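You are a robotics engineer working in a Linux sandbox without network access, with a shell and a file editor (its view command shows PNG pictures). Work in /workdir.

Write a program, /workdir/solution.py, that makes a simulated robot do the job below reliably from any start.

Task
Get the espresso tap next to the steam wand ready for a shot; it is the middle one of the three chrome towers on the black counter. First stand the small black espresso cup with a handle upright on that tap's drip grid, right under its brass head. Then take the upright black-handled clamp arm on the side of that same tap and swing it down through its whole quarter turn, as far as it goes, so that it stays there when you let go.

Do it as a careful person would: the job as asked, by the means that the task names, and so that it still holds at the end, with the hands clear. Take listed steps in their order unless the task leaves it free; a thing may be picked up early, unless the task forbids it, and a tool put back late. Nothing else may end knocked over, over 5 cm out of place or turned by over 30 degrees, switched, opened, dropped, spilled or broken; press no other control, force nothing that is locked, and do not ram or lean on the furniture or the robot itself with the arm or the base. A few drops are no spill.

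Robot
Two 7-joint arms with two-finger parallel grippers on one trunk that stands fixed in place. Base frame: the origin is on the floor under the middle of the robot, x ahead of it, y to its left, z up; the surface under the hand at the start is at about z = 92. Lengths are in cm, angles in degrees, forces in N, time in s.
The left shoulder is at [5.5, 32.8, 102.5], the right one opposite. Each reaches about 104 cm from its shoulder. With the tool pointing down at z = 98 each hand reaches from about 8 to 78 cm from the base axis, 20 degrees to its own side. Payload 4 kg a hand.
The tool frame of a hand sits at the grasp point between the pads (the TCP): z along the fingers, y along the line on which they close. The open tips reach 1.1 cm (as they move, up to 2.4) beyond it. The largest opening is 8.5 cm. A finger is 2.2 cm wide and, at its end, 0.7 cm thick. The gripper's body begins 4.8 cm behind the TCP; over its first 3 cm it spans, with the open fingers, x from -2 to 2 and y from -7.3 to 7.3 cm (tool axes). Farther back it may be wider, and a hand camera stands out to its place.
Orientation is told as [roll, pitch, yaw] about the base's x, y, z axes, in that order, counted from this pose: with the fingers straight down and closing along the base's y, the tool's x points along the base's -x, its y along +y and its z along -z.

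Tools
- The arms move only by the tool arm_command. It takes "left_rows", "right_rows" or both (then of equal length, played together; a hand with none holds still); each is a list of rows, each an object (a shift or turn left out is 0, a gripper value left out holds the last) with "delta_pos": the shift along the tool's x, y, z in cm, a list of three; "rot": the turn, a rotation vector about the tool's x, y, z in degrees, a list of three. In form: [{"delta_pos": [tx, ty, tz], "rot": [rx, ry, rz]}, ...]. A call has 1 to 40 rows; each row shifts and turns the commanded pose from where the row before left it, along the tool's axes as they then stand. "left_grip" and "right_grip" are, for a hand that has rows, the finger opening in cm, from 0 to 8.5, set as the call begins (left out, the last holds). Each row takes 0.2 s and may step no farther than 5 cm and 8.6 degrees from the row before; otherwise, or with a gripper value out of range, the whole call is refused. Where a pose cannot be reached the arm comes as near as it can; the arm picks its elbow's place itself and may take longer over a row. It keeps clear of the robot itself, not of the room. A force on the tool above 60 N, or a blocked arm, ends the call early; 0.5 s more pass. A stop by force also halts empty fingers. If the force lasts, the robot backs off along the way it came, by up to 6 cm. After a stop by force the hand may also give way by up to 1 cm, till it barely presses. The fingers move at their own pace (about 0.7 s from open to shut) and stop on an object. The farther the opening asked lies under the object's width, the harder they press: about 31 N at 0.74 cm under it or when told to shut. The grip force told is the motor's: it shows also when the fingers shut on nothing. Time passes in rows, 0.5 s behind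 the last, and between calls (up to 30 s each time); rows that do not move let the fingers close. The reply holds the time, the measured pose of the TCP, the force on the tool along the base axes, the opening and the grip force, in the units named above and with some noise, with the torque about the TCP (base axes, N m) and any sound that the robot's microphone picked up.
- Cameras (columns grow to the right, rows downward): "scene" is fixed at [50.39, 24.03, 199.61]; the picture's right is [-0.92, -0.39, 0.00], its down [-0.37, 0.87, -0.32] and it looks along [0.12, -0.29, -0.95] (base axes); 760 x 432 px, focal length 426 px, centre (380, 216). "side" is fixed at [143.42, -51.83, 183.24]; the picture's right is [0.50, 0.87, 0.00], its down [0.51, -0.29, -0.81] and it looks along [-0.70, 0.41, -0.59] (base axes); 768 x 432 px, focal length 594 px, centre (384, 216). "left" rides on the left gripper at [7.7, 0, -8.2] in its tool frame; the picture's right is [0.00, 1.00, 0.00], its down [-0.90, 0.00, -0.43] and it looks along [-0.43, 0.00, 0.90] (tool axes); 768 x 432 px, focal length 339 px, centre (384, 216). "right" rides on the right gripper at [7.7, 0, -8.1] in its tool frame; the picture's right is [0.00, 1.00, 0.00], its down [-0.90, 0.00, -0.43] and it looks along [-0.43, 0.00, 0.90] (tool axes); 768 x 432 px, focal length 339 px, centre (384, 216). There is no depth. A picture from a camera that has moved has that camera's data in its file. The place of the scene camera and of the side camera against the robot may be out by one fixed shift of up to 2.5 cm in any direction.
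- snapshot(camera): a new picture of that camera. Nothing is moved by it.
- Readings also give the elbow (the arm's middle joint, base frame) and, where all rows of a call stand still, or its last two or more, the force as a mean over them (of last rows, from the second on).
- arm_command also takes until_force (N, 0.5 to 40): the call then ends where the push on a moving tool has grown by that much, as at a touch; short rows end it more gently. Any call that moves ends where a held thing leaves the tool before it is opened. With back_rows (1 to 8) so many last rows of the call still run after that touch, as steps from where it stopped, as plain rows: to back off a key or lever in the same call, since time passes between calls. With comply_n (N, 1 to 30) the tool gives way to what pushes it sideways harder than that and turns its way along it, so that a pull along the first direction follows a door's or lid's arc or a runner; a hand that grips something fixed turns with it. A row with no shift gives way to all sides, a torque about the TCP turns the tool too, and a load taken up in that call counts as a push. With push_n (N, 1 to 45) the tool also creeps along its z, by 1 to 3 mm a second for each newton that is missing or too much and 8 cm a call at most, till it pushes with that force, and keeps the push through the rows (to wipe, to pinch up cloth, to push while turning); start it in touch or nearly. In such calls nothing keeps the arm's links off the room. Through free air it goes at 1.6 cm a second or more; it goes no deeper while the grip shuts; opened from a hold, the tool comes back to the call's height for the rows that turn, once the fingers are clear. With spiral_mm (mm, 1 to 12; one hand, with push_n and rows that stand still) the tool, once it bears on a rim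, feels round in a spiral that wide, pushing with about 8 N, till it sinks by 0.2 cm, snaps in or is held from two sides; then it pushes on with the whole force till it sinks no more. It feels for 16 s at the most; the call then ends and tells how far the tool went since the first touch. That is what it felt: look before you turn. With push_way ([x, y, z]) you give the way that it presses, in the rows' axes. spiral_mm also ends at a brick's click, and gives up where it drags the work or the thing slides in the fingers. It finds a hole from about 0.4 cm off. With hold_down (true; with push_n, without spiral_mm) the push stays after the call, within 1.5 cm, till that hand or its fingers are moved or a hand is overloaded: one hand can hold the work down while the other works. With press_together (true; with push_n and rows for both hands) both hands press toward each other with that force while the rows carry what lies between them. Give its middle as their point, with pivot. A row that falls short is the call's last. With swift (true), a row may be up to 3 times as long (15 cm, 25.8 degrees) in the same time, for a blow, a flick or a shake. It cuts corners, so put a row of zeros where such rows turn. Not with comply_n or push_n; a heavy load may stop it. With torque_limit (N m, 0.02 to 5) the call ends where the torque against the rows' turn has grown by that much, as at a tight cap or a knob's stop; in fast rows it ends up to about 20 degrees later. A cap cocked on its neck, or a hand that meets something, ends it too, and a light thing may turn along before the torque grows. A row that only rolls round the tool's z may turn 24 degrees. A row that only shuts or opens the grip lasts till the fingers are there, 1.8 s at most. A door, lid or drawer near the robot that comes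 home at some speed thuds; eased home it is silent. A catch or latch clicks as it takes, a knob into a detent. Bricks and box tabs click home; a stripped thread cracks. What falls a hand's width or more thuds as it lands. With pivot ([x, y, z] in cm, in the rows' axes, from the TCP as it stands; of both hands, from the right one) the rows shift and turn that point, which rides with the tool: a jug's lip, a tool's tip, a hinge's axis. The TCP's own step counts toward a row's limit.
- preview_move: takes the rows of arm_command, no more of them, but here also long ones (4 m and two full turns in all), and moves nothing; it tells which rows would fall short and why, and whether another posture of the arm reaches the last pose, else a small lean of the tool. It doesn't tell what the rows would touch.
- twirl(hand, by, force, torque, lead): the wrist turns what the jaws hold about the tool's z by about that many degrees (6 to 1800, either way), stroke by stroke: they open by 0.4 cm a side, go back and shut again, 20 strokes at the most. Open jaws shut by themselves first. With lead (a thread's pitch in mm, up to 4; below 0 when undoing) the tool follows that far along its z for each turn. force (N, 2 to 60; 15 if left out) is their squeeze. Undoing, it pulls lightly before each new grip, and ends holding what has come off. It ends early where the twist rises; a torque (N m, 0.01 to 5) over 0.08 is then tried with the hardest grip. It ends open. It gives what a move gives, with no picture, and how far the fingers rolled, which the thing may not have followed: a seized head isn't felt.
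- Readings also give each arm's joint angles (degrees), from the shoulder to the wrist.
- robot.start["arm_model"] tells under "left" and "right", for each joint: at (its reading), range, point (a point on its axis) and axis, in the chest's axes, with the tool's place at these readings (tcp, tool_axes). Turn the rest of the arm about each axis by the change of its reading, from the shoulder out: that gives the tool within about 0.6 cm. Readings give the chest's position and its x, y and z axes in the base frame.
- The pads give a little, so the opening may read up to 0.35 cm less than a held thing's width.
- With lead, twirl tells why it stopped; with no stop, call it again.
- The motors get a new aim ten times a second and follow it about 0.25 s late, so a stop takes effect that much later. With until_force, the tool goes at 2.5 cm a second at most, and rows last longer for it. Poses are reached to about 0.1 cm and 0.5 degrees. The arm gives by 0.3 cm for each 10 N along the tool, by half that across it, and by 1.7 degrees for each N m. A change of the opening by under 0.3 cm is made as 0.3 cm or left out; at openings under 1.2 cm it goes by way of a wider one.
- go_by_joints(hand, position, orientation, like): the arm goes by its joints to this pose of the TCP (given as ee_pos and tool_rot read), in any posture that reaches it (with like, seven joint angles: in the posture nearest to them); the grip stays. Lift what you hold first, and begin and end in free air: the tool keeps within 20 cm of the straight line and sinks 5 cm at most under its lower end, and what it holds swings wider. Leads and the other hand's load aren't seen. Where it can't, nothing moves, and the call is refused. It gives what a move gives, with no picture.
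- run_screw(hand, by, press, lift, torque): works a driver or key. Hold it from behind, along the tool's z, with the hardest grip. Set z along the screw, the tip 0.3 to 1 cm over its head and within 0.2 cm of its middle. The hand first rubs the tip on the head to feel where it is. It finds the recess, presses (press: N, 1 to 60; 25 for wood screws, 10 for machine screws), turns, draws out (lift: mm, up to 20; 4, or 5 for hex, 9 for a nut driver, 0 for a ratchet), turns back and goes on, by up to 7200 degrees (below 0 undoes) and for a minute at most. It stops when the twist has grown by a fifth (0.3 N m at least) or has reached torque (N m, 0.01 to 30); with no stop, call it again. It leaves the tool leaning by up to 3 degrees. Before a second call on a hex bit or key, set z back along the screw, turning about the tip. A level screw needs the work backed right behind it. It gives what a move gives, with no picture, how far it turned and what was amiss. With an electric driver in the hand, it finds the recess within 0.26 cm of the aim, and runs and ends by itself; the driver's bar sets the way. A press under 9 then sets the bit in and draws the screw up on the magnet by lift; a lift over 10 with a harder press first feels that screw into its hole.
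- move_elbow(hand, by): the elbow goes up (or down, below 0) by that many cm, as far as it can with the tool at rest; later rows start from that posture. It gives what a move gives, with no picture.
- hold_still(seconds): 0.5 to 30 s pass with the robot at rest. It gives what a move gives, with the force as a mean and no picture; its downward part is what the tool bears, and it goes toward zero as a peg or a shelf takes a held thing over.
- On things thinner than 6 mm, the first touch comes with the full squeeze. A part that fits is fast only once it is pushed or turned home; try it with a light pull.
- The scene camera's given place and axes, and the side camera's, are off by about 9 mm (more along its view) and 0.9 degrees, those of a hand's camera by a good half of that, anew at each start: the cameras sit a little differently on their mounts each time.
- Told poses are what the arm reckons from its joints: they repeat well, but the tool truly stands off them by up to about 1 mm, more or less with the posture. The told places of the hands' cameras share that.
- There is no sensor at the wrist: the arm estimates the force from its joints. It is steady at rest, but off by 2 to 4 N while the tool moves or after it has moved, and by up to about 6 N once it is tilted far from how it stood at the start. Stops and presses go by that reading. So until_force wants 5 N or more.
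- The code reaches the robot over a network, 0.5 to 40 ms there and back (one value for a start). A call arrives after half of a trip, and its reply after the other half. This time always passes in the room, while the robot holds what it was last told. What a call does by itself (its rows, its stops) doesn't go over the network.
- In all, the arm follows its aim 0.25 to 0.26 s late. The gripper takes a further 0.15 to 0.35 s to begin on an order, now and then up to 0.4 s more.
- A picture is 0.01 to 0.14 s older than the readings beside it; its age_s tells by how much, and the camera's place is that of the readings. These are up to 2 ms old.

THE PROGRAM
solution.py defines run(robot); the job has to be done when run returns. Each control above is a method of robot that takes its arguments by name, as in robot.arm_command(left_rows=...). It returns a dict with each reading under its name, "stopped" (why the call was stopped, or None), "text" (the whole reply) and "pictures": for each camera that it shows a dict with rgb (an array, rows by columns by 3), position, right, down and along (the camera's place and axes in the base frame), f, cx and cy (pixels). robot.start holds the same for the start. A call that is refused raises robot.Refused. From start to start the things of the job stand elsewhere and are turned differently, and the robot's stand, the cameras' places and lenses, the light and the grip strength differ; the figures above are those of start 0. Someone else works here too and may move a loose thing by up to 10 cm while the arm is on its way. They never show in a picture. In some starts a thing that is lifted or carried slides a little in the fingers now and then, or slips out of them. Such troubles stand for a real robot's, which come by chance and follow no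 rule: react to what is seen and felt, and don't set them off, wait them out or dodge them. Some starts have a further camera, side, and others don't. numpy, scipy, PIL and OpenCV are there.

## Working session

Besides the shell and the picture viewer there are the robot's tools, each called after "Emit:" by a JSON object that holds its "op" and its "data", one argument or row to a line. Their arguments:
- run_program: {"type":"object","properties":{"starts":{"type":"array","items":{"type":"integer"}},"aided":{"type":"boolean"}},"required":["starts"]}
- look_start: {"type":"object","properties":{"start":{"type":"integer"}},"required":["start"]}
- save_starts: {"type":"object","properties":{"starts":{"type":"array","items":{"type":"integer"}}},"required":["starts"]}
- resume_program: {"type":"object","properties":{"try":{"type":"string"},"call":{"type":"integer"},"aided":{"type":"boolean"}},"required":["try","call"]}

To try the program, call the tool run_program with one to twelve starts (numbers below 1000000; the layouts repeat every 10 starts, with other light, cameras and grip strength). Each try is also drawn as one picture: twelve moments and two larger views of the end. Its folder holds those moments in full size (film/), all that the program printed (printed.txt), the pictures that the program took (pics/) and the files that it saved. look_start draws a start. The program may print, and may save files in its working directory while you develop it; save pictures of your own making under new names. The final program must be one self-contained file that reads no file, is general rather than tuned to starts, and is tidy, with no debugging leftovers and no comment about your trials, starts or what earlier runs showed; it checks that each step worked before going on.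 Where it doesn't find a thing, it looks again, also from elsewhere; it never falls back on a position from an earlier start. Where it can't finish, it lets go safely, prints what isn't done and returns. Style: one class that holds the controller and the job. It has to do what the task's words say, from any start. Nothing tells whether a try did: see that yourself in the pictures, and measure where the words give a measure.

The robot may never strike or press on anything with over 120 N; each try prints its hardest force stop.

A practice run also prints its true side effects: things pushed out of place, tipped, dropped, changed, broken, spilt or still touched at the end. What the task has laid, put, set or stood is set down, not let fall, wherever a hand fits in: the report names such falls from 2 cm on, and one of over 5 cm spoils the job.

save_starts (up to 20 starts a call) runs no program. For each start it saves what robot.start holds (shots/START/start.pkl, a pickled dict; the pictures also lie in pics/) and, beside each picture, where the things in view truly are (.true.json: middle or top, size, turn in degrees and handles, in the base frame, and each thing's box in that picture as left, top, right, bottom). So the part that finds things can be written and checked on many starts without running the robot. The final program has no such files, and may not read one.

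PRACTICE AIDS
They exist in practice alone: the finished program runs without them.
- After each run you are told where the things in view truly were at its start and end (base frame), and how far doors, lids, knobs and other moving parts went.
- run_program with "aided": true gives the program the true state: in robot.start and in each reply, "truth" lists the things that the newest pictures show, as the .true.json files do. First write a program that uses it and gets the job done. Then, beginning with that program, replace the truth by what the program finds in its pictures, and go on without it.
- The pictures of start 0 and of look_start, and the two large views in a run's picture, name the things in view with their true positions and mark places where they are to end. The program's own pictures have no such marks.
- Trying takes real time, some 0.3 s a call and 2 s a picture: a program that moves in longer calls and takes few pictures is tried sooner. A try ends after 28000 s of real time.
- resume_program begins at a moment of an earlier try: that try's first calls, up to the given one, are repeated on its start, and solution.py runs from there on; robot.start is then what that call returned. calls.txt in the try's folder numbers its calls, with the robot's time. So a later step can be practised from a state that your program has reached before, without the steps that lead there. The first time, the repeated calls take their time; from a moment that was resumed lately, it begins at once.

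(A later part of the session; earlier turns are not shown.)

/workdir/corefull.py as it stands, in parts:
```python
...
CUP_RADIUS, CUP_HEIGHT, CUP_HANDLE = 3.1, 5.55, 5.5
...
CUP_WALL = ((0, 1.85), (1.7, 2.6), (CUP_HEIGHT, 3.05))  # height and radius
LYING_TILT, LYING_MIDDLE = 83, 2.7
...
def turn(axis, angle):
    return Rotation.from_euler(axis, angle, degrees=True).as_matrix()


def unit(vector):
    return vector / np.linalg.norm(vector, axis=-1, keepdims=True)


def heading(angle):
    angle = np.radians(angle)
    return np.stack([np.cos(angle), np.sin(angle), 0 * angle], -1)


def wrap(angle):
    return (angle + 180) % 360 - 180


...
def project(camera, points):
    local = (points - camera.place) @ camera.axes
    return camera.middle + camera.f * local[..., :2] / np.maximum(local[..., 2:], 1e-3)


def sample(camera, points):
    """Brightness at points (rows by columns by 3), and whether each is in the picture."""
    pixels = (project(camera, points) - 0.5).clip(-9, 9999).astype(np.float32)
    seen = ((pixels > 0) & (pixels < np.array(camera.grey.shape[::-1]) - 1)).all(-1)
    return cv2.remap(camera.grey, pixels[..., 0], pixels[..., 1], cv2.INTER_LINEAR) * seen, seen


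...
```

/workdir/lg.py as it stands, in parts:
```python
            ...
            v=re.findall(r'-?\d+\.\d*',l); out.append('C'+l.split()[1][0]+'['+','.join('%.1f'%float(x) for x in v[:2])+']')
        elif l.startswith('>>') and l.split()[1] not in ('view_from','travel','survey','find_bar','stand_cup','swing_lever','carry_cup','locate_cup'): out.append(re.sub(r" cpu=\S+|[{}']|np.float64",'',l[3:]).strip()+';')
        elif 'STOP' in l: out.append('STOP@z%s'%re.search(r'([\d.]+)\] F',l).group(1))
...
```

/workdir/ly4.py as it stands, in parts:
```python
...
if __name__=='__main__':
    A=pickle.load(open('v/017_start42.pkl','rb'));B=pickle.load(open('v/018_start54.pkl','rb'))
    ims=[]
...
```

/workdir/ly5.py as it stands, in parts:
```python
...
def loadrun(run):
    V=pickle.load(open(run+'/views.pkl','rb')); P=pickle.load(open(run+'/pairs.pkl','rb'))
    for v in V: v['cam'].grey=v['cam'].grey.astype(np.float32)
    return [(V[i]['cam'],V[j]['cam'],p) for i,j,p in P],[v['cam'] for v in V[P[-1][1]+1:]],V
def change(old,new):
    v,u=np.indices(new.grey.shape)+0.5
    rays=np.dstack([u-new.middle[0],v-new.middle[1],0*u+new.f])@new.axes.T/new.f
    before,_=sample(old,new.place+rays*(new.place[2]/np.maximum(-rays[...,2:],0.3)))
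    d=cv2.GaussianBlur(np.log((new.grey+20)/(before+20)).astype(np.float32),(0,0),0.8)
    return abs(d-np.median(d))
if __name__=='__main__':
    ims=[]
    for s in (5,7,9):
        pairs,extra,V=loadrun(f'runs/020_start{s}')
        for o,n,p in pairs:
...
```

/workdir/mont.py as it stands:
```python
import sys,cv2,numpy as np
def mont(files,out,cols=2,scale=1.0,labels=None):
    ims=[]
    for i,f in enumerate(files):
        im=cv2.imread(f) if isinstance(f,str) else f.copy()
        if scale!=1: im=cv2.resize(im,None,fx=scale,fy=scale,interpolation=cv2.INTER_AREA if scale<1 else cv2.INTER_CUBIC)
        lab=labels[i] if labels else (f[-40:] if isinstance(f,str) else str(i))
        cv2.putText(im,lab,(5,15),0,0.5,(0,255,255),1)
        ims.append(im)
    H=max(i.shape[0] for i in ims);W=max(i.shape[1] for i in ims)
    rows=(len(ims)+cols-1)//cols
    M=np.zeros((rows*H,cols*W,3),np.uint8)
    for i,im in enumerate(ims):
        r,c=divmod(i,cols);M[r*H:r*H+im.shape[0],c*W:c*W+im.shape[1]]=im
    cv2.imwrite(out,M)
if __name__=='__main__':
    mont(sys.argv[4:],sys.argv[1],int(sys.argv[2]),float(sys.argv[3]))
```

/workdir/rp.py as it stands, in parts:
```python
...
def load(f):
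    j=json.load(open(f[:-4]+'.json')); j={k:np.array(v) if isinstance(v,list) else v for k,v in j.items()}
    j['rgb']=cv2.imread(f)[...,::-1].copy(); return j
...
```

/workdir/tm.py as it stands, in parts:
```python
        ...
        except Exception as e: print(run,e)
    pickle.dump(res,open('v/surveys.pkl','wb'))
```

View /workdir/v/ly.png

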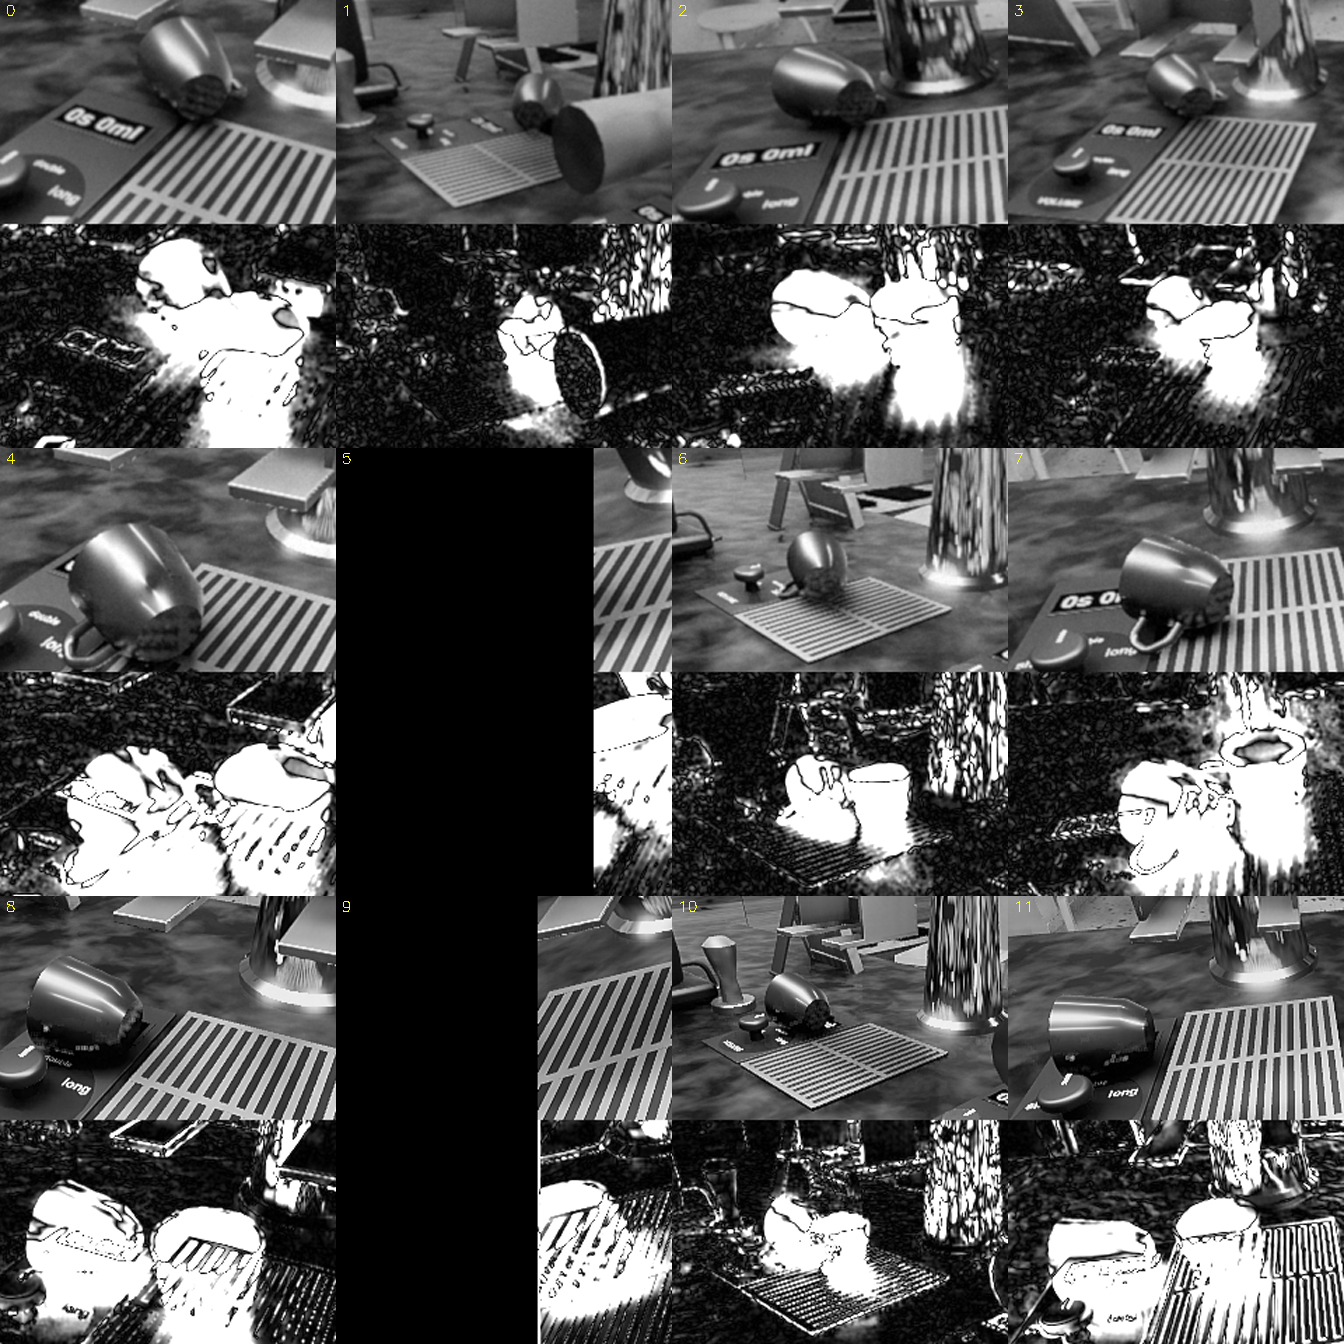

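```bash
cd /workdir; export OMP_NUM_THREADS=1 OPENBLAS_NUM_THREADS=1; cat > ly6.py <<'E'
from ly5 import *
WALL=np.array(CUP_WALL)
RING=heading(np.linspace(0,360,17))
def edges(cam,eps=0.012):
    r,c=np.gradient(cv2.GaussianBlur(np.log(cam.grey+20),(0,0),1.0))
    return (np.dstack([r*r-c*c,-2*r*c])/(r*r+c*c+eps**2)[...,None]).astype(np.float32)
def curves(cam,poses):
    axes=Rotation.from_euler('yz',poses[:,:1:-1],degrees=True).as_matrix()
    middle=np.c_[poses[:,:2],np.full(len(poses),LYING_MIDDLE)]
    local=np.concatenate([r*RING+(0,0,h-CUP_HEIGHT/2) for h,r in WALL])
    px=project(cam,middle[:,None]+local@axes.swapaxes(1,2)).astype(np.float32)-0.5
    hull=np.take_along_axis(px,(RING[:,:2].astype(np.float32)@px.swapaxes(1,2)).argmax(2)[...,None],1)
    ahead=((cam.place-middle)*axes[...,2]).sum(1)
    end=np.where((ahead>0)[:,None,None],px[:,-17:],px[:,:17])
    return hull,end,abs(ahead)>CUP_HEIGHT/2,cam.f/np.linalg.norm(cam.place-middle,axis=1)
def fit(cam,field,poses,bias=0.0):
    hull,end,seen,scale=curves(cam,poses); out=0
    for c,w in ((hull,1),(end,seen*END)):
        st=np.diff(c,axis=1); x,y=st[...,0],st[...,1]; L=np.hypot(x,y)+1e-6
        g=sum(cv2.remap(field,(c[:,:-1]+k*st).clip(-9,9999),None,cv2.INTER_LINEAR) for k in (0.17,0.5,0.83))/3
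        out=out+w*((g[...,0]*(x*x-y*y)+g[...,1]*2*x*y)/L-bias*L).sum(1)
    return out/scale
END=0.6
def total(views,poses):
    return np.concatenate([sum(fit(c,f,poses[i:i+20000]) for c,f in views) for i in range(0,len(poses),20000)])/len(views)
def blurred(views,cm,mid=(0,35,0)): return [(c,cv2.GaussianBlur(f,(0,0),max(.5,cm*c.f/np.linalg.norm(c.place-mid)))) for c,f in views]
OFF=np.array(list(product((0,-1,1),repeat=4)))*(1,1,20.,20.)
def refine(views,p):
    for cm,steps in ((.2,(.3,.3,.15)),(.08,(.15,.15,.08))):
        v=blurred(views,cm)
        for step in steps:
            P=p+OFF*step; P[:,3]=P[:,3].clip(60,88); sc=total(v,P); p=P[sc.argmax()]
    return sc.max(),p
def search(views,n=10):
    poses=np.array(list(product(np.arange(-14,12,.7),np.arange(20,50,.7),np.arange(0,360,20.),(76,))))
    s=total(blurred(views,.25),poses); out=[]
    for _ in range(n):
        p=poses[s.argmax()]; s0=s.max(); s[(np.linalg.norm((poses-p)[:,:2],axis=1)<1.5)&(abs(wrap(poses[:,2]-p[2]))<45)]=-99
        sc,p=refine(views,p); out.append((sc,s0,*p))
    return np.array(sorted(out,reverse=True))
def gated(o,n,p,mode):
    f=edges(n); d=change(o,n); g=cv2.GaussianBlur(cv2.dilate((d/0.06-0.5).clip(0,1).astype(np.float32),np.ones((3,3))),(0,0),1)
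    if p is not None:
        pts=project(n,np.concatenate([p+r*RING+(0,0,h) for h,r in WALL])); cv2.fillConvexPoly(g,cv2.convexHull(pts.astype(np.int32)),0)
    if mode==1:
        v,u=np.indices(n.grey.shape)+0.5
        rays=np.dstack([u-n.middle[0],v-n.middle[1],0*u+n.f])@n.axes.T/n.f
        b,_=sample(o,n.place+rays*(n.place[2]/np.maximum(-rays[...,2:],0.3))); fo=edges(SimpleNamespace(grey=b.astype(np.float32)))
        same=cv2.GaussianBlur((f*fo).sum(-1),(0,0),3)/(cv2.GaussianBlur((f*f+fo*fo).sum(-1)/2,(0,0),3)+0.02)
        g=g*((0.85-same)/0.35).clip(0,1)
    return f*g[...,None]
def cases():
    C={}
    for s in (5,7,9): C[s]=loadrun(f'runs/020_start{s}')[:2]
    A=pickle.load(open('v/017_start42.pkl','rb'));B=pickle.load(open('v/018_start54.pkl','rb'))
    C[42]=[(A[3][1],A[6][1],np.array([-1.47,33.8,0]))],[A[i][1] for i in (7,8)]
    C[54]=[(B[3][1],B[7][1],np.array([-3.18,35.18,0]))],[B[i][1] for i in (8,9)]
    for s in (0,2,3,4): C[s]=loadrun(f'runs/020_start{s}')[:2]
    return C
def show(cam,p,k=2,w=70):
    off=project(cam,np.array([p[0],p[1],3.])).astype(int)-w
    im=cv2.warpAffine((255*(cam.grey/255)**.7).astype(np.uint8),np.array([[k,0,-off[0]*k],[0,k,-off[1]*k]],float),(2*w*k,2*w*k),flags=cv2.INTER_CUBIC); im=cv2.cvtColor(im,cv2.COLOR_GRAY2BGR)
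    h,e,seen,_=curves(cam,np.array([p]))
    for c,col in ((h[0],(0,0,255)),(e[0],(0,255,0)))[:1+int(seen[0])]:
        for q in (c-off)*k: cv2.circle(im,tuple(int(x) for x in q),1,col,-1)
    return im
if __name__=='__main__':
    ims=[]
    for s,(pairs,extra) in cases().items():
        for mode in (0,1):
            t=time.time(); views=[(n,gated(o,n,p,mode)) for o,n,p in pairs]; r=search(views)
            other=[x for x in r if np.linalg.norm(x[2:4]-r[0,2:4])>1.2 or abs(wrap(x[4]-r[0,4]))>30]
            print(s,mode,r[0],other[0],'%.1f'%(time.time()-t))
        print('   close',[refine([(c,edges(c))],r[0,2:]) for c in extra])
        if s in (5,7,9,42,54): ims+=[show(c,r[0,2:]) for c in [pairs[0][1]]+extra]
    mont(ims,'v/ly.png',5)
E
python3 ly6.py | sed 's/np.float64//g;s/array//g'
```

```text
5 0 [ 11.76   6.11  10.42  42.32 209.    83.4 ] [ 10.01   6.05   9.08  40.38 169.6   82.  ] 0.9
5 1 [ 11.42   5.81  10.42  42.32 209.    83.4 ] [ 10.02   6.24   9.08  40.38 169.6   82.  ] 1.0
   close [((12.779208062308145), ([  9.89,  41.49, 198.4 ,  74.4 ])), ((10.084810239633546), ([  9.59,  41.34, 207.6 ,  75.8 ]))]
7 0 [ 9.43  4.42 -1.4  37.13 63.   82.  ] [  9.13   5.2   -3.1   39.08 320.    60.  ] 0.9
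7 1 [ 9.41  4.36 -1.4  37.13 63.   82.  ] [  8.33   4.64  -2.65  39.05 332.6   71.6 ] 1.0
   close [((13.119001275506255), ([-1.48, 37.05, 60.  , 82.  ])), ((14.030883318368595), ([-1.17, 37.2 , 64.6 , 77.4 ]))]
9 0 [ 11.21   7.05   0.08  43.43 203.6   68.6 ] [ 10.47   6.74  -0.62  42.38 198.4   64.  ] 0.9
9 1 [ 10.44   6.43   0.08  43.43 203.6   68.6 ] [  9.92   6.28  -0.63  42.22 192.4   68.4 ] 1.0
   close [((19.325916945228023), ([ -0.45,  42.6 , 191.6 ,  64.4 ])), ((15.094076743434393), ([  0.3 ,  44.03, 211.2 ,  67.  ]))]
42 0 [ 14.94   7.77  -1.67  48.53 237.    77.6 ] [ 13.66   9.49  -5.6   45.2  263.    82.  ] 0.2
42 1 [ 14.34   6.3   -1.67  48.53 237.    76.  ] [ 14.11   6.55  -1.48  48.55 140.    80.6 ] 0.3
   close [((12.731209204001795), ([ -1.37,  48.76, 232.6 ,  80.6 ])), ((13.539131934053017), ([ -1.45,  49.66, 244.6 ,  70.  ]))]
54 0 [12.81  6.25 -6.07 20.55 33.4  65.6 ] [12.57  7.64 -9.25 29.   97.   64.  ] 0.2
54 1 [  9.73   5.92   3.8   39.2  254.    79.  ] [  8.54   4.61   4.98  38.28 172.4   71.6 ] 0.3
   close [((17.027292295041317), ([  4.47,  39.35, 254.  ,  80.4 ])), ((19.997263715033927), ([  4.47,  39.42, 254.  ,  80.4 ]))]
0 0 [13.23 10.09  0.92 44.02 35.6  60.  ] [ 12.33   7.12   3.65  44.95 161.6   85.  ] 0.9
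0 1 [12.56  9.7   0.85 43.95 35.4  64.  ] [ 12.03   7.43   1.93  43.18 188.    88.  ] 1.0
   close [((10.855981923360927), ([ 0.85, 43.95, 52.  , 77.6 ]))]
2 0 [ 9.24  5.59 -9.58 33.37 90.6  79.  ] [  9.2    7.07  -6.55  41.3  244.6   77.6 ] 0.9
2 1 [ 7.56  5.27 -2.95 37.03 46.   71.6 ] [  7.02   4.55  -0.93  39.43 235.6   73.  ] 0.9
   close [((8.2396182261743), ([-2.43, 36.65, 23.4 , 83.6 ])), ((14.503383294422628), ([-2.88, 37.25, 49.  , 77.6 ]))]
3 0 [  7.73   4.82  11.52  36.72 309.    79.  ] [  6.69   3.86  10.25  35.55 306.    85.  ] 0.8
3 1 [  5.32   3.1   -0.33  45.52 318.4   64.  ] [  5.23   3.49   0.32  42.8  321.4   79.  ] 1.0
   close [((7.652101693046186), ([ -0.33,  46.49, 327.4 ,  73.  ]))]
4 0 [10.8   5.68 -0.08 30.17 11.   60.  ] [  9.7   6.2   2.8  31.5 215.6  70. ] 0.8
4 1 [  9.6    5.47   2.8   31.57 217.    71.6 ] [ 9.55  4.19 -0.   30.1   8.   67.  ] 1.0
   close [((9.023046604148009), ([  2.58,  30.89, 194.4 ,  62.6 ])), ((14.077458954053931), ([  2.65,  31.79, 227.4 ,  73.  ]))]
```

View /workdir/v/ly.png

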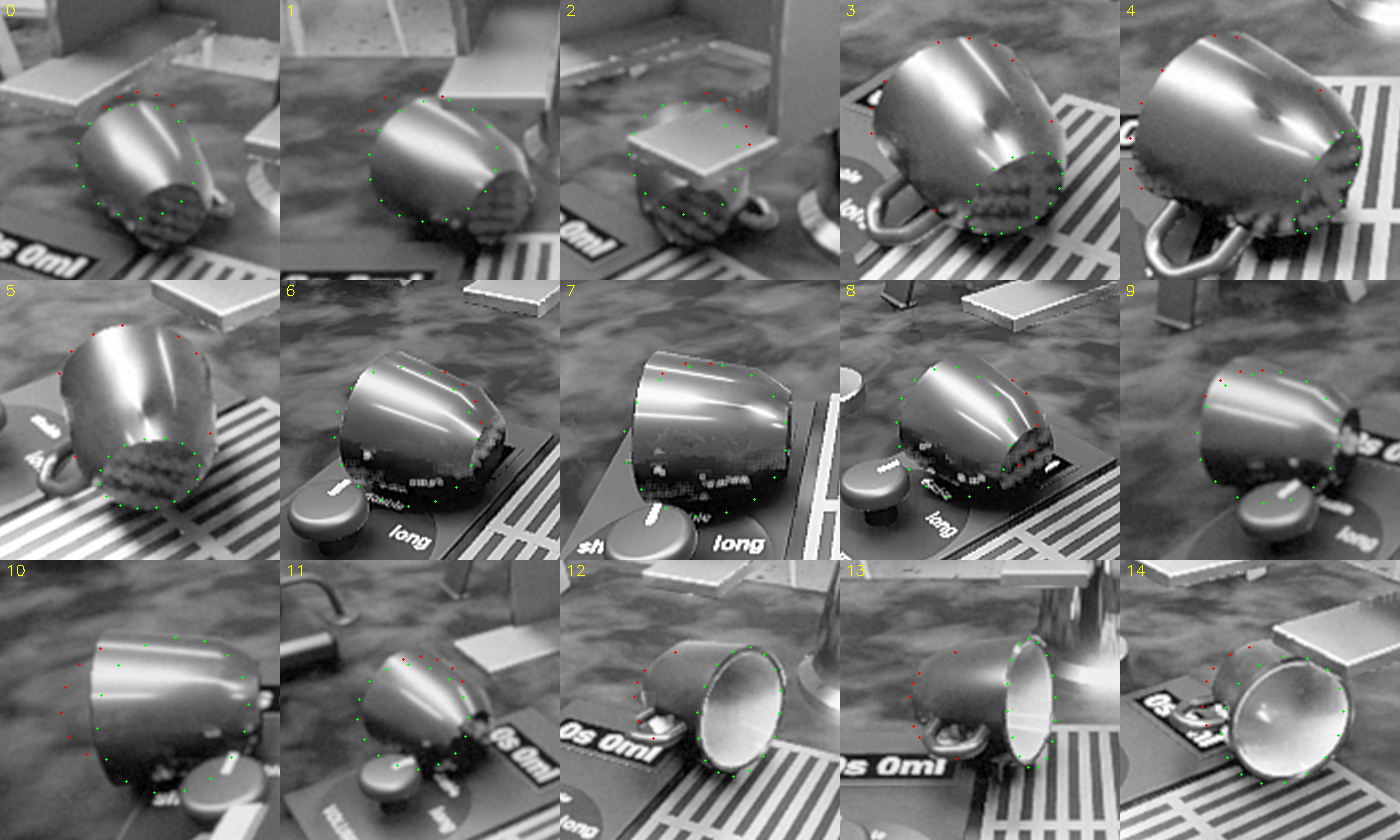

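```bash
cd /workdir; export OMP_NUM_THREADS=1 OPENBLAS_NUM_THREADS=1; cat > ly7.py <<'E'
import ly6
from ly6 import *
def curves(cam,poses):
    axes=Rotation.from_euler('yz',poses[:,:1:-1],degrees=True).as_matrix()
    middle=np.c_[poses[:,:2],np.full(len(poses),LYING_MIDDLE)]
    local=np.concatenate([r*RING+(0,0,h-CUP_HEIGHT/2) for h,r in WALL])
    px=project(cam,middle[:,None]+local@axes.swapaxes(1,2)).astype(np.float32)-0.5
    hull=np.take_along_axis(px,(RING[:,:2].astype(np.float32)@px.swapaxes(1,2)).argmax(2)[...,None],1)
    eye=((cam.place-middle)[:,None]@axes)[:,0]
    near=np.linspace(-75,75,7)+np.degrees(np.arctan2(eye[:,1:2],eye[:,:1]))
    h,r=WALL[np.where(eye[:,2]>0,-1,0)].T[...,None,None]
    end=project(cam,middle[:,None]+(r*heading(near)+(h-CUP_HEIGHT/2)*(0,0,1))@axes.swapaxes(1,2)).astype(np.float32)-0.5
    return hull,end,np.ones(len(poses),bool),None
def fit(cam,field,poses):
    out=0
    for c,w in zip(curves(cam,poses),(1-END,END)):
        st=np.diff(c,axis=1); x,y=st[...,0],st[...,1]; L=np.hypot(x,y)+1e-6
        g=sum(cv2.remap(field,(c[:,:-1]+k*st).clip(-9,9999),None,cv2.INTER_LINEAR) for k in (0.17,0.5,0.83))/3
        out=out+w*((g[...,0]*(x*x-y*y)+g[...,1]*2*x*y)/L).sum(1)/L.sum(1)
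    return out
ly6.fit=fit; ly6.curves=curves; END=0.25
def search(views,mid,half,n=10):
    poses=np.array(list(product(mid[0]+np.arange(-half,half+.1,.6),mid[1]+np.arange(-half,half+.1,.6),np.arange(0,360,20.),(80,))))
    s=total(blurred(views,.25),poses); out=[]
    for _ in range(n):
        p=poses[s.argmax()]; s0=s.max(); s[(np.linalg.norm((poses-p)[:,:2],axis=1)<1.5)&(abs(wrap(poses[:,2]-p[2]))<45)]=-99
        sc,p=refine(views,p); out.append((sc,s0,*p))
    r=np.array(sorted(out,reverse=True))
    other=[x for x in r if np.linalg.norm(x[2:4]-r[0,2:4])>1.2 or abs(wrap(x[4]-r[0,4]))>30]
    return r[0],other[0]
if __name__=='__main__':
    ims=[]
    for s,(pairs,extra) in cases().items():
        t=time.time(); views=[(n,gated(o,n,p,1)) for o,n,p in pairs]; a,b=search(views,(-1,35),14)
        print(s,a,b,'%.1f'%(time.time()-t))
        a,b=search(views+[(c,edges(c)) for c in extra],a[2:],3.6); print('   ',a,b)
        if s in (5,7,9,42,54): ims+=[show(c,a[2:]) for c in [pairs[0][1]]+extra]
    mont(ims,'v/ly.png',5)
E
python3 ly7.py | sed 's/np.float64//g;s/array//g'
```

```text
5 [  0.32   0.15  10.72  44.03 232.6   88.  ] [ 0.32  0.18  6.97 39.6  49.   83.  ] 1.3
    [  0.29   0.19  10.04  41.86 204.6   78.4 ] [  0.26   0.14  11.09  42.68 209.    88.  ]
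7 [ 0.3   0.14 -1.35 37.13 63.   80.  ] [  0.26   0.12  -2.77  39.   332.4   71.  ] 1.3
    [ 0.33  0.19 -1.35 37.13 63.   80.  ] [  0.27   0.16   0.98  39.68 217.    74.  ]
9 [  0.29   0.18  -0.    43.27 200.4   68.  ] [  0.27   0.2   -1.87  41.93 106.    75.6 ] 1.3
    [ 0.33  0.16 -0.22 42.67 95.4  81.6 ] [  0.31   0.19   0.08  43.35 201.6   68.  ]
42 [  0.48   0.21  -2.63  47.03 133.6   74.  ] [  0.45   0.25  -1.42  48.53 138.4   80.  ] 0.4
    [  0.41   0.21  -1.5   47.11 114.    80.  ] [  0.34   0.22  -1.2   48.53 226.    69.4 ]
54 [ 0.3   0.21  8.77 40.87 60.   83.4 ] [  0.3    0.16   4.87  38.4  199.6   69.4 ] 0.3
    [  0.45   0.2    4.42  39.37 253.4   80.  ] [ 0.29  0.17  5.17 38.62 89.   88.  ]
0 [ 0.33  0.22  0.97 44.17 37.   81.6 ] [  0.32   0.23   0.53  43.43 312.6   86.4 ] 1.3
    [ 0.3   0.21  1.04 43.94 34.   83.  ] [  0.3    0.17   2.17  46.19 335.4   88.  ]
2 [  0.24   0.16  -5.93  40.42 121.4   81.4 ] [  0.23   0.15  -0.83  39.3  231.    74.  ] 1.2
    [  0.22   0.14  -6.08  40.35 127.6   83.  ] [ 0.22  0.15 -2.71 37.34 43.   84.4 ]
3 [  0.16   0.1    2.4   45.52 321.4   83.  ] [  0.16   0.1   13.2   35.85 297.    78.4 ] 1.3
    [  0.22   0.13   0.38  42.82 323.    78.4 ] [  0.19   0.11   1.35  44.1  324.6   74.  ]
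4 [  0.3    0.17   2.85  31.57 217.    71.  ] [ 0.28  0.13  2.4  30.37 93.4  88.  ] 1.2
    [ 0.28  0.12 -0.08 30.45  7.6  66.6 ] [ 0.27  0.14  2.48 30.22 89.   88.  ]
```

View /workdir/v/ly.png

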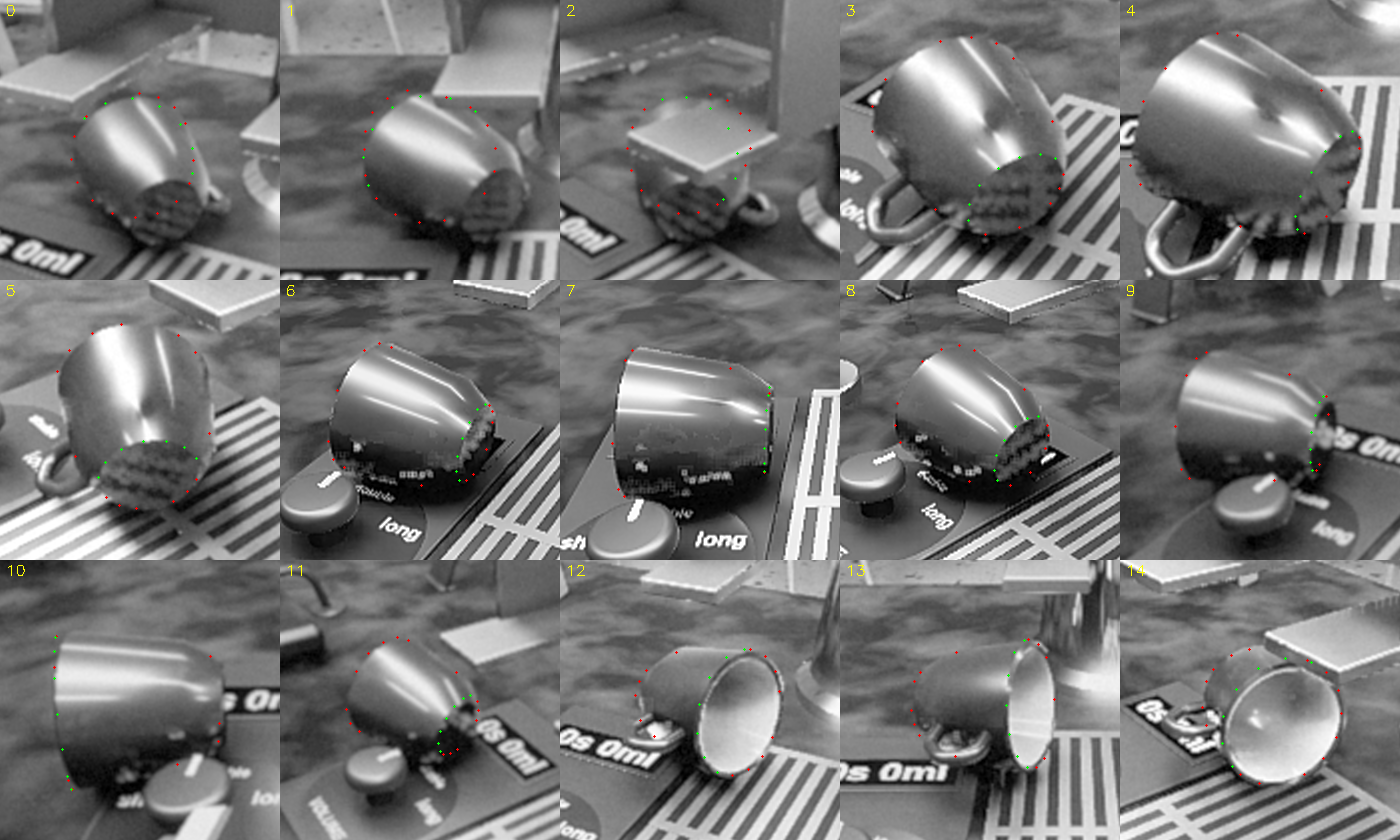

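```bash
cd /workdir; export OMP_NUM_THREADS=1 OPENBLAS_NUM_THREADS=1; cat > ly8.py <<'E'
from ly5 import *
from ly6 import cases
RING=heading(np.linspace(0,360,17))
K=SimpleNamespace(wall=np.array(CUP_WALL),mid=2.7,tilt=83,end=.25,eps=.012,sig=1.0,dog=1.0,wide=.5,white=0.0,narrow=.1,low=1.0)
def edges(cam,mid):
    s=cam.f/np.linalg.norm(cam.place-mid)
    r,c=np.gradient(cv2.GaussianBlur(np.log(cam.grey+20),(0,0),K.sig))
    f=(np.dstack([r*r-c*c,-2*r*c])/(r*r+c*c+K.eps**2)[...,None]).astype(np.float32)
    return cv2.GaussianBlur(f,(0,0),K.narrow*s)-K.dog*cv2.GaussianBlur(f,(0,0),K.wide*s)
def curves(cam,poses):
    W=K.wall
    axes=turn('z',poses[:,2:3])@turn('y',K.tilt)
    middle=np.c_[poses[:,:2],np.full(len(poses),K.mid)]
    local=np.concatenate([r*RING+(0,0,h-CUP_HEIGHT/2) for h,r in W])
    P=lambda l:project(cam,middle[:,None]+l@axes.swapaxes(1,2)).astype(np.float32)-0.5
    px=P(local)
    hull=np.take_along_axis(px,(RING[:,:2].astype(np.float32)@px.swapaxes(1,2)).argmax(2)[...,None],1)
    eye=((cam.place-middle)[:,None]@axes)[:,0]
    near=np.linspace(-75,75,7)+np.degrees(np.arctan2(eye[:,1:2],eye[:,:1]))
    h,r=W[np.where(eye[:,2]>0,-1,0)].T[...,None,None]
    return hull,P(r*heading(near)+(h-CUP_HEIGHT/2)*(0,0,1)),P(2.2*RING[1::2]+(0,0,2.7)),unit(eye-(0,0,2.7))[:,2]
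def fit(cam,field,poses):
    out=0; hull,end,mouth,facing=curves(cam,poses)
    for c,w in ((hull,1-K.end),(end,K.end)):
        st=np.diff(c,axis=1); x,y=st[...,0],st[...,1]; L=np.hypot(x,y)+1e-6
        g=sum(cv2.remap(field,(c[:,:-1]+k*st).clip(-9,9999),None,cv2.INTER_LINEAR) for k in (0.17,0.5,0.83))/3
        out=out+w*((g[...,0]*(x*x-y*y)+g[...,1]*2*x*y)/L).sum(1)/L.sum(1)
    inside=np.median(cv2.remap(cam.grey,mouth.clip(-9,9999),None,cv2.INTER_LINEAR),1)/np.percentile(cam.grey,90)
    return out*np.where((facing>0.2)&(inside<K.white),0.5,1)
def total(views,poses):
    return np.concatenate([sum(fit(c,f,poses[i:i+20000]) for c,f in views) for i in range(0,len(poses),20000)])/len(views)
OFF=np.array(list(product((0,-1,1),repeat=3)))*(1,1,25.)
def refine(views,p):
    for step in (.2,.2,.1,.1,.05):
        P=p+OFF*step; sc=total(views,P); p=P[sc.argmax()]
    return sc.max(),p
def search(views,mid,half,n=8,cell=.4,da=15.):
    poses=np.array(list(product(mid[0]+np.arange(-half,half+.1,cell),mid[1]+np.arange(-half,half+.1,cell),np.arange(0,360,da))))
    s=total(views,poses); out=[]
    for _ in range(n):
        p=poses[s.argmax()]; s0=s.max(); s[(np.linalg.norm((poses-p)[:,:2],axis=1)<1.2)&(abs(wrap(poses[:,2]-p[2]))<35)]=-99
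        sc,p=refine(views,p); out.append((sc,*p))
    return np.array(sorted(out,reverse=True))
def show(cam,p,k=2,w=70):
    off=project(cam,np.array([p[0],p[1],3.])).astype(int)-w
    im=cv2.warpAffine((255*(cam.grey/255)**.7).astype(np.uint8),np.array([[k,0,-off[0]*k],[0,k,-off[1]*k]],float),(2*w*k,2*w*k),flags=cv2.INTER_CUBIC); im=cv2.cvtColor(im,cv2.COLOR_GRAY2BGR)
    h,e,*_=curves(cam,np.array([p]))
    for c,col in ((h[0],(0,0,255)),(e[0],(0,255,0))):
        for q in (c-off)*k: cv2.circle(im,tuple(int(round(x)) for x in q),1,col,-1)
    return im
TRUTH={5:(7.0,39.6,49),7:(-1.35,37.1,63),9:(-0.2,42.7,95),42:(-1.8,46.5,100),54:(4.45,39.4,253)}
C=cases()
def close(s): return [C[s][0][0][1]]+C[s][1]
def margins():
    out=[]
    for s,t in TRUTH.items():
        v=[(c,edges(c,(*t[:2],3))) for c in close(s)]; sc,p=refine(v,np.array(t)); r=search(v,t,3.2)
        o=[x for x in r if np.linalg.norm(x[1:3]-p[:2])>1.0 or abs(wrap(x[3]-p[2]))>25]
        out.append('%.2f/%.2f(%3.0f)'%(sc,o[0][0],wrap(o[0][3]-p[2])))
    return ' '.join(out)
if __name__=='__main__':
    from scipy.optimize import minimize
    V={s:[(c,edges(c,(*t[:2],3))) for c in close(s)] for s,t in TRUTH.items()}
    def setk(v): K.wall=np.array([(0,v[0]),(v[1],v[2]),(5.55,v[3])]); K.mid=v[4]; K.tilt=v[5]*10
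    def cost(v): setk(v); return -sum(refine(V[s],np.array(t))[0] for s,t in TRUTH.items())
    v=np.array([1.85,1.7,2.6,3.05,2.7,8.3]); print(cost(v))
    r=minimize(cost,v,method='Nelder-Mead',options=dict(initial_simplex=np.vstack([v,v+np.eye(6)*.15]),maxfev=200)); print(r.x,r.fun); setk(r.x)
    mont([show(c,refine(V[s],np.array(t))[1]) for s,t in TRUTH.items() for c in close(s)],'v/ly.png',5)
    print([refine(V[s],np.array(t))[1] for s,t in TRUTH.items()])
    print('base',margins())
    for k,vals in dict(dog=(0,.6),end=(.15,.35),eps=(.007,.02,.035),sig=(.7,1.4),wide=(.3,.8),narrow=(.06,.15),white=(.6,.8)).items():
        old=getattr(K,k)
        for x in vals: setattr(K,k,x); print(k,x,margins())
        setattr(K,k,old)
E
time python3 ly8.py | sed 's/np.float64//g;s/array//g'
```

```text
-1.2774822264909744
[1.8  1.77 2.67 3.12 2.77 8.17] -1.3839722176392875
[([ 6.95, 39.6 , 47.75]), ([-1.4, 37. , 60.5]), ([-0.25, 42.55, 93.75]), ([ -1.65,  46.65, 106.25]), ([  4.5 ,  39.4 , 254.25])]
base 0.23/0.15( 71) 0.30/0.19(168) 0.28/0.17(  8) 0.29/0.14( 29) 0.29/0.18(-166)
dog 0 0.39/0.27(164) 0.41/0.33(128) 0.43/0.36(  8) 0.40/0.32(-56) 0.51/0.35(-164)
dog 0.6 0.29/0.19(164) 0.34/0.24(168) 0.34/0.24(  8) 0.33/0.20( 74) 0.37/0.25(-166)
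end 0.15 0.22/0.16( 80) 0.29/0.18(168) 0.27/0.17(  8) 0.28/0.13(-60) 0.27/0.18(-166)
end 0.35 0.25/0.16(164) 0.31/0.20(168) 0.29/0.16( 10) 0.30/0.15( 29) 0.30/0.20(-24)
eps 0.007 0.23/0.16( 71) 0.30/0.19(168) 0.28/0.16(  8) 0.30/0.15( 29) 0.29/0.19(-164)
eps 0.02 0.23/0.14(-93) 0.29/0.18(168) 0.26/0.17(  8) 0.27/0.13( 29) 0.28/0.17(-26)
eps 0.035 0.21/0.12(-93) 0.28/0.17(168) 0.24/0.17(  8) 0.25/0.11( 14) 0.27/0.16(-26)
sig 0.7 0.23/0.14( 71) 0.29/0.19(166) 0.22/0.16(  1) 0.30/0.12(-88) 0.28/0.18(-27)
sig 1.4 0.23/0.15( 70) 0.29/0.19(167) 0.26/0.18( 10) 0.25/0.14( 14) 0.29/0.18(-163)
wide 0.3 0.15/0.11( 71) 0.22/0.10( 57) 0.21/0.11(  8) 0.20/0.09(-105) 0.18/0.12(-24)
wide 0.8 0.29/0.18( 71) 0.34/0.23(168) 0.32/0.22(  8) 0.33/0.17(-162) 0.37/0.24(-166)
narrow 0.06 0.27/0.19( 71) 0.36/0.22(170) 0.34/0.20(  8) 0.33/0.15(-134) 0.32/0.21(-26)
narrow 0.15 0.19/0.12(-94) 0.23/0.15(164) 0.20/0.14(  8) 0.23/0.11( 29) 0.24/0.15(-164)
white 0.6 0.23/0.15( 71) 0.30/0.15(-87) 0.28/0.17(  8) 0.29/0.12(-105) 0.29/0.18(-166)
white 0.8 0.23/0.15( 71) 0.30/0.15(-87) 0.28/0.17(  8) 0.29/0.12(-105) 0.20/0.18(-164)
real	0m57.239s
user	0m57.208s
sys	0m0.248s
```

View /workdir/v/ly.png

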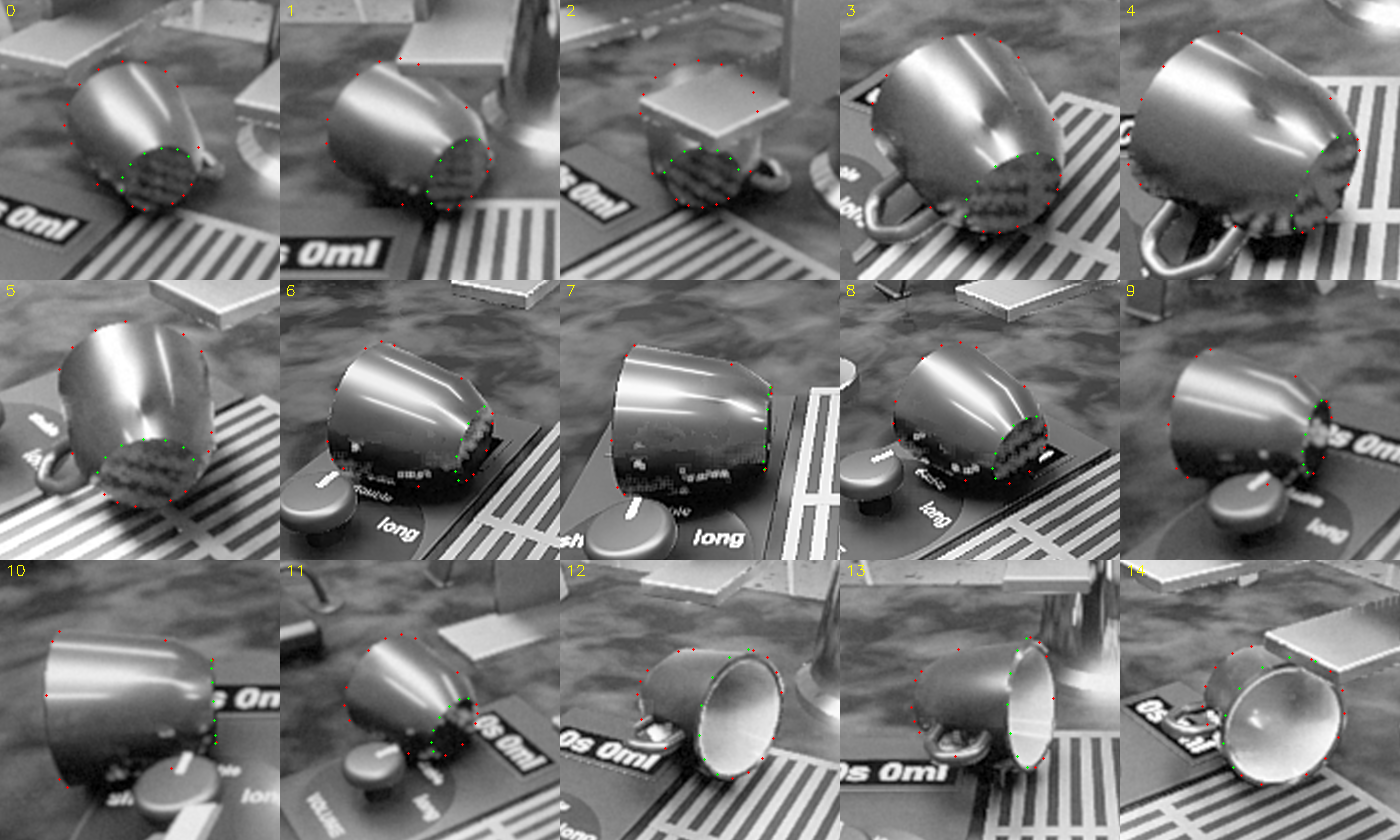

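```bash
cd /workdir; export OMP_NUM_THREADS=1 OPENBLAS_NUM_THREADS=1; cat > ly9.py <<'E'
from ly8 import *
K.wall=np.array([(0,1.8),(1.75,2.67),(5.55,3.1)]); K.mid=2.75; K.tilt=82; K.narrow=.08
S=pickle.load(open('v/surveys.pkl','rb'))
for s in C:
    t=time.time(); v=[(c,edges(c,(0,35,3))) for c in close(s)]; r=search(v,(-1,35),15,10)
    o=[x for x in r if np.linalg.norm(x[1:3]-r[0,1:3])>1.0 or abs(wrap(x[3]-r[0,3]))>25]
    print(s,len(v),r[0],o[0],TRUTH.get(s),'%.1f'%(time.time()-t))
for run in list(S)[::6]:
    v=[(c,edges(c,(0,35,3))) for _,c in S[run][:4]]; print(run,search(v,(-1,35),15,10)[0])
E
time python3 ly9.py
```

```text
5 3 [ 0.28  7.   39.6  48.75] [  0.23   7.15  32.1  278.75] (7.0, 39.6, 49) 2.5
7 3 [ 0.31 -1.4  37.   60.  ] [  0.23   7.    31.7  281.25] (-1.35, 37.1, 63) 2.5
9 3 [ 0.28 -0.25 42.55 92.5 ] [  0.22   7.    32.35 277.5 ] (-0.2, 42.7, 95) 2.4
42 3 [  0.31  -1.65  46.65 106.25] [  0.18  13.95  45.1  125.  ] (-1.8, 46.5, 100) 2.6
54 3 [  0.33   4.55  39.4  253.75] [ 0.21  4.65 38.55 88.75] (4.45, 39.4, 253) 2.5
0 2 [  0.22   2.7   46.35 332.5 ] [  0.22  14.05  21.1  270.  ] None 1.7
2 3 [ 0.18  7.2  27.65 88.75] [  0.18  13.05  25.3  105.  ] None 2.5
3 2 [  0.3   13.55  31.2  298.75] [  0.27  -0.4   42.25 321.25] None 1.6
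4 3 [ 0.21 -1.05 26.8  73.75] [ 0.19 -0.85 33.1  88.75] None 2.4
runs/012_start20 [  0.24   7.15  28.3  268.75]
runs/013_start2 [  0.19   7.05  29.35 277.5 ]
runs/014_start31 [ 0.22 14.6  28.45 90.  ]
runs/015_start37 [  0.17  -1.25  28.85 281.25]
runs/015_start43 [  0.19  13.05  39.2  123.75]
runs/016_start5 [  0.16   8.5   47.35 118.75]
runs/018_start48 [ 0.17  7.55 26.15 90.  ]
runs/018_start54 [ 0.19  6.9  29.15 85.  ]
real	0m46.986s
user	0m44.810s
sys	0m4.409s
```

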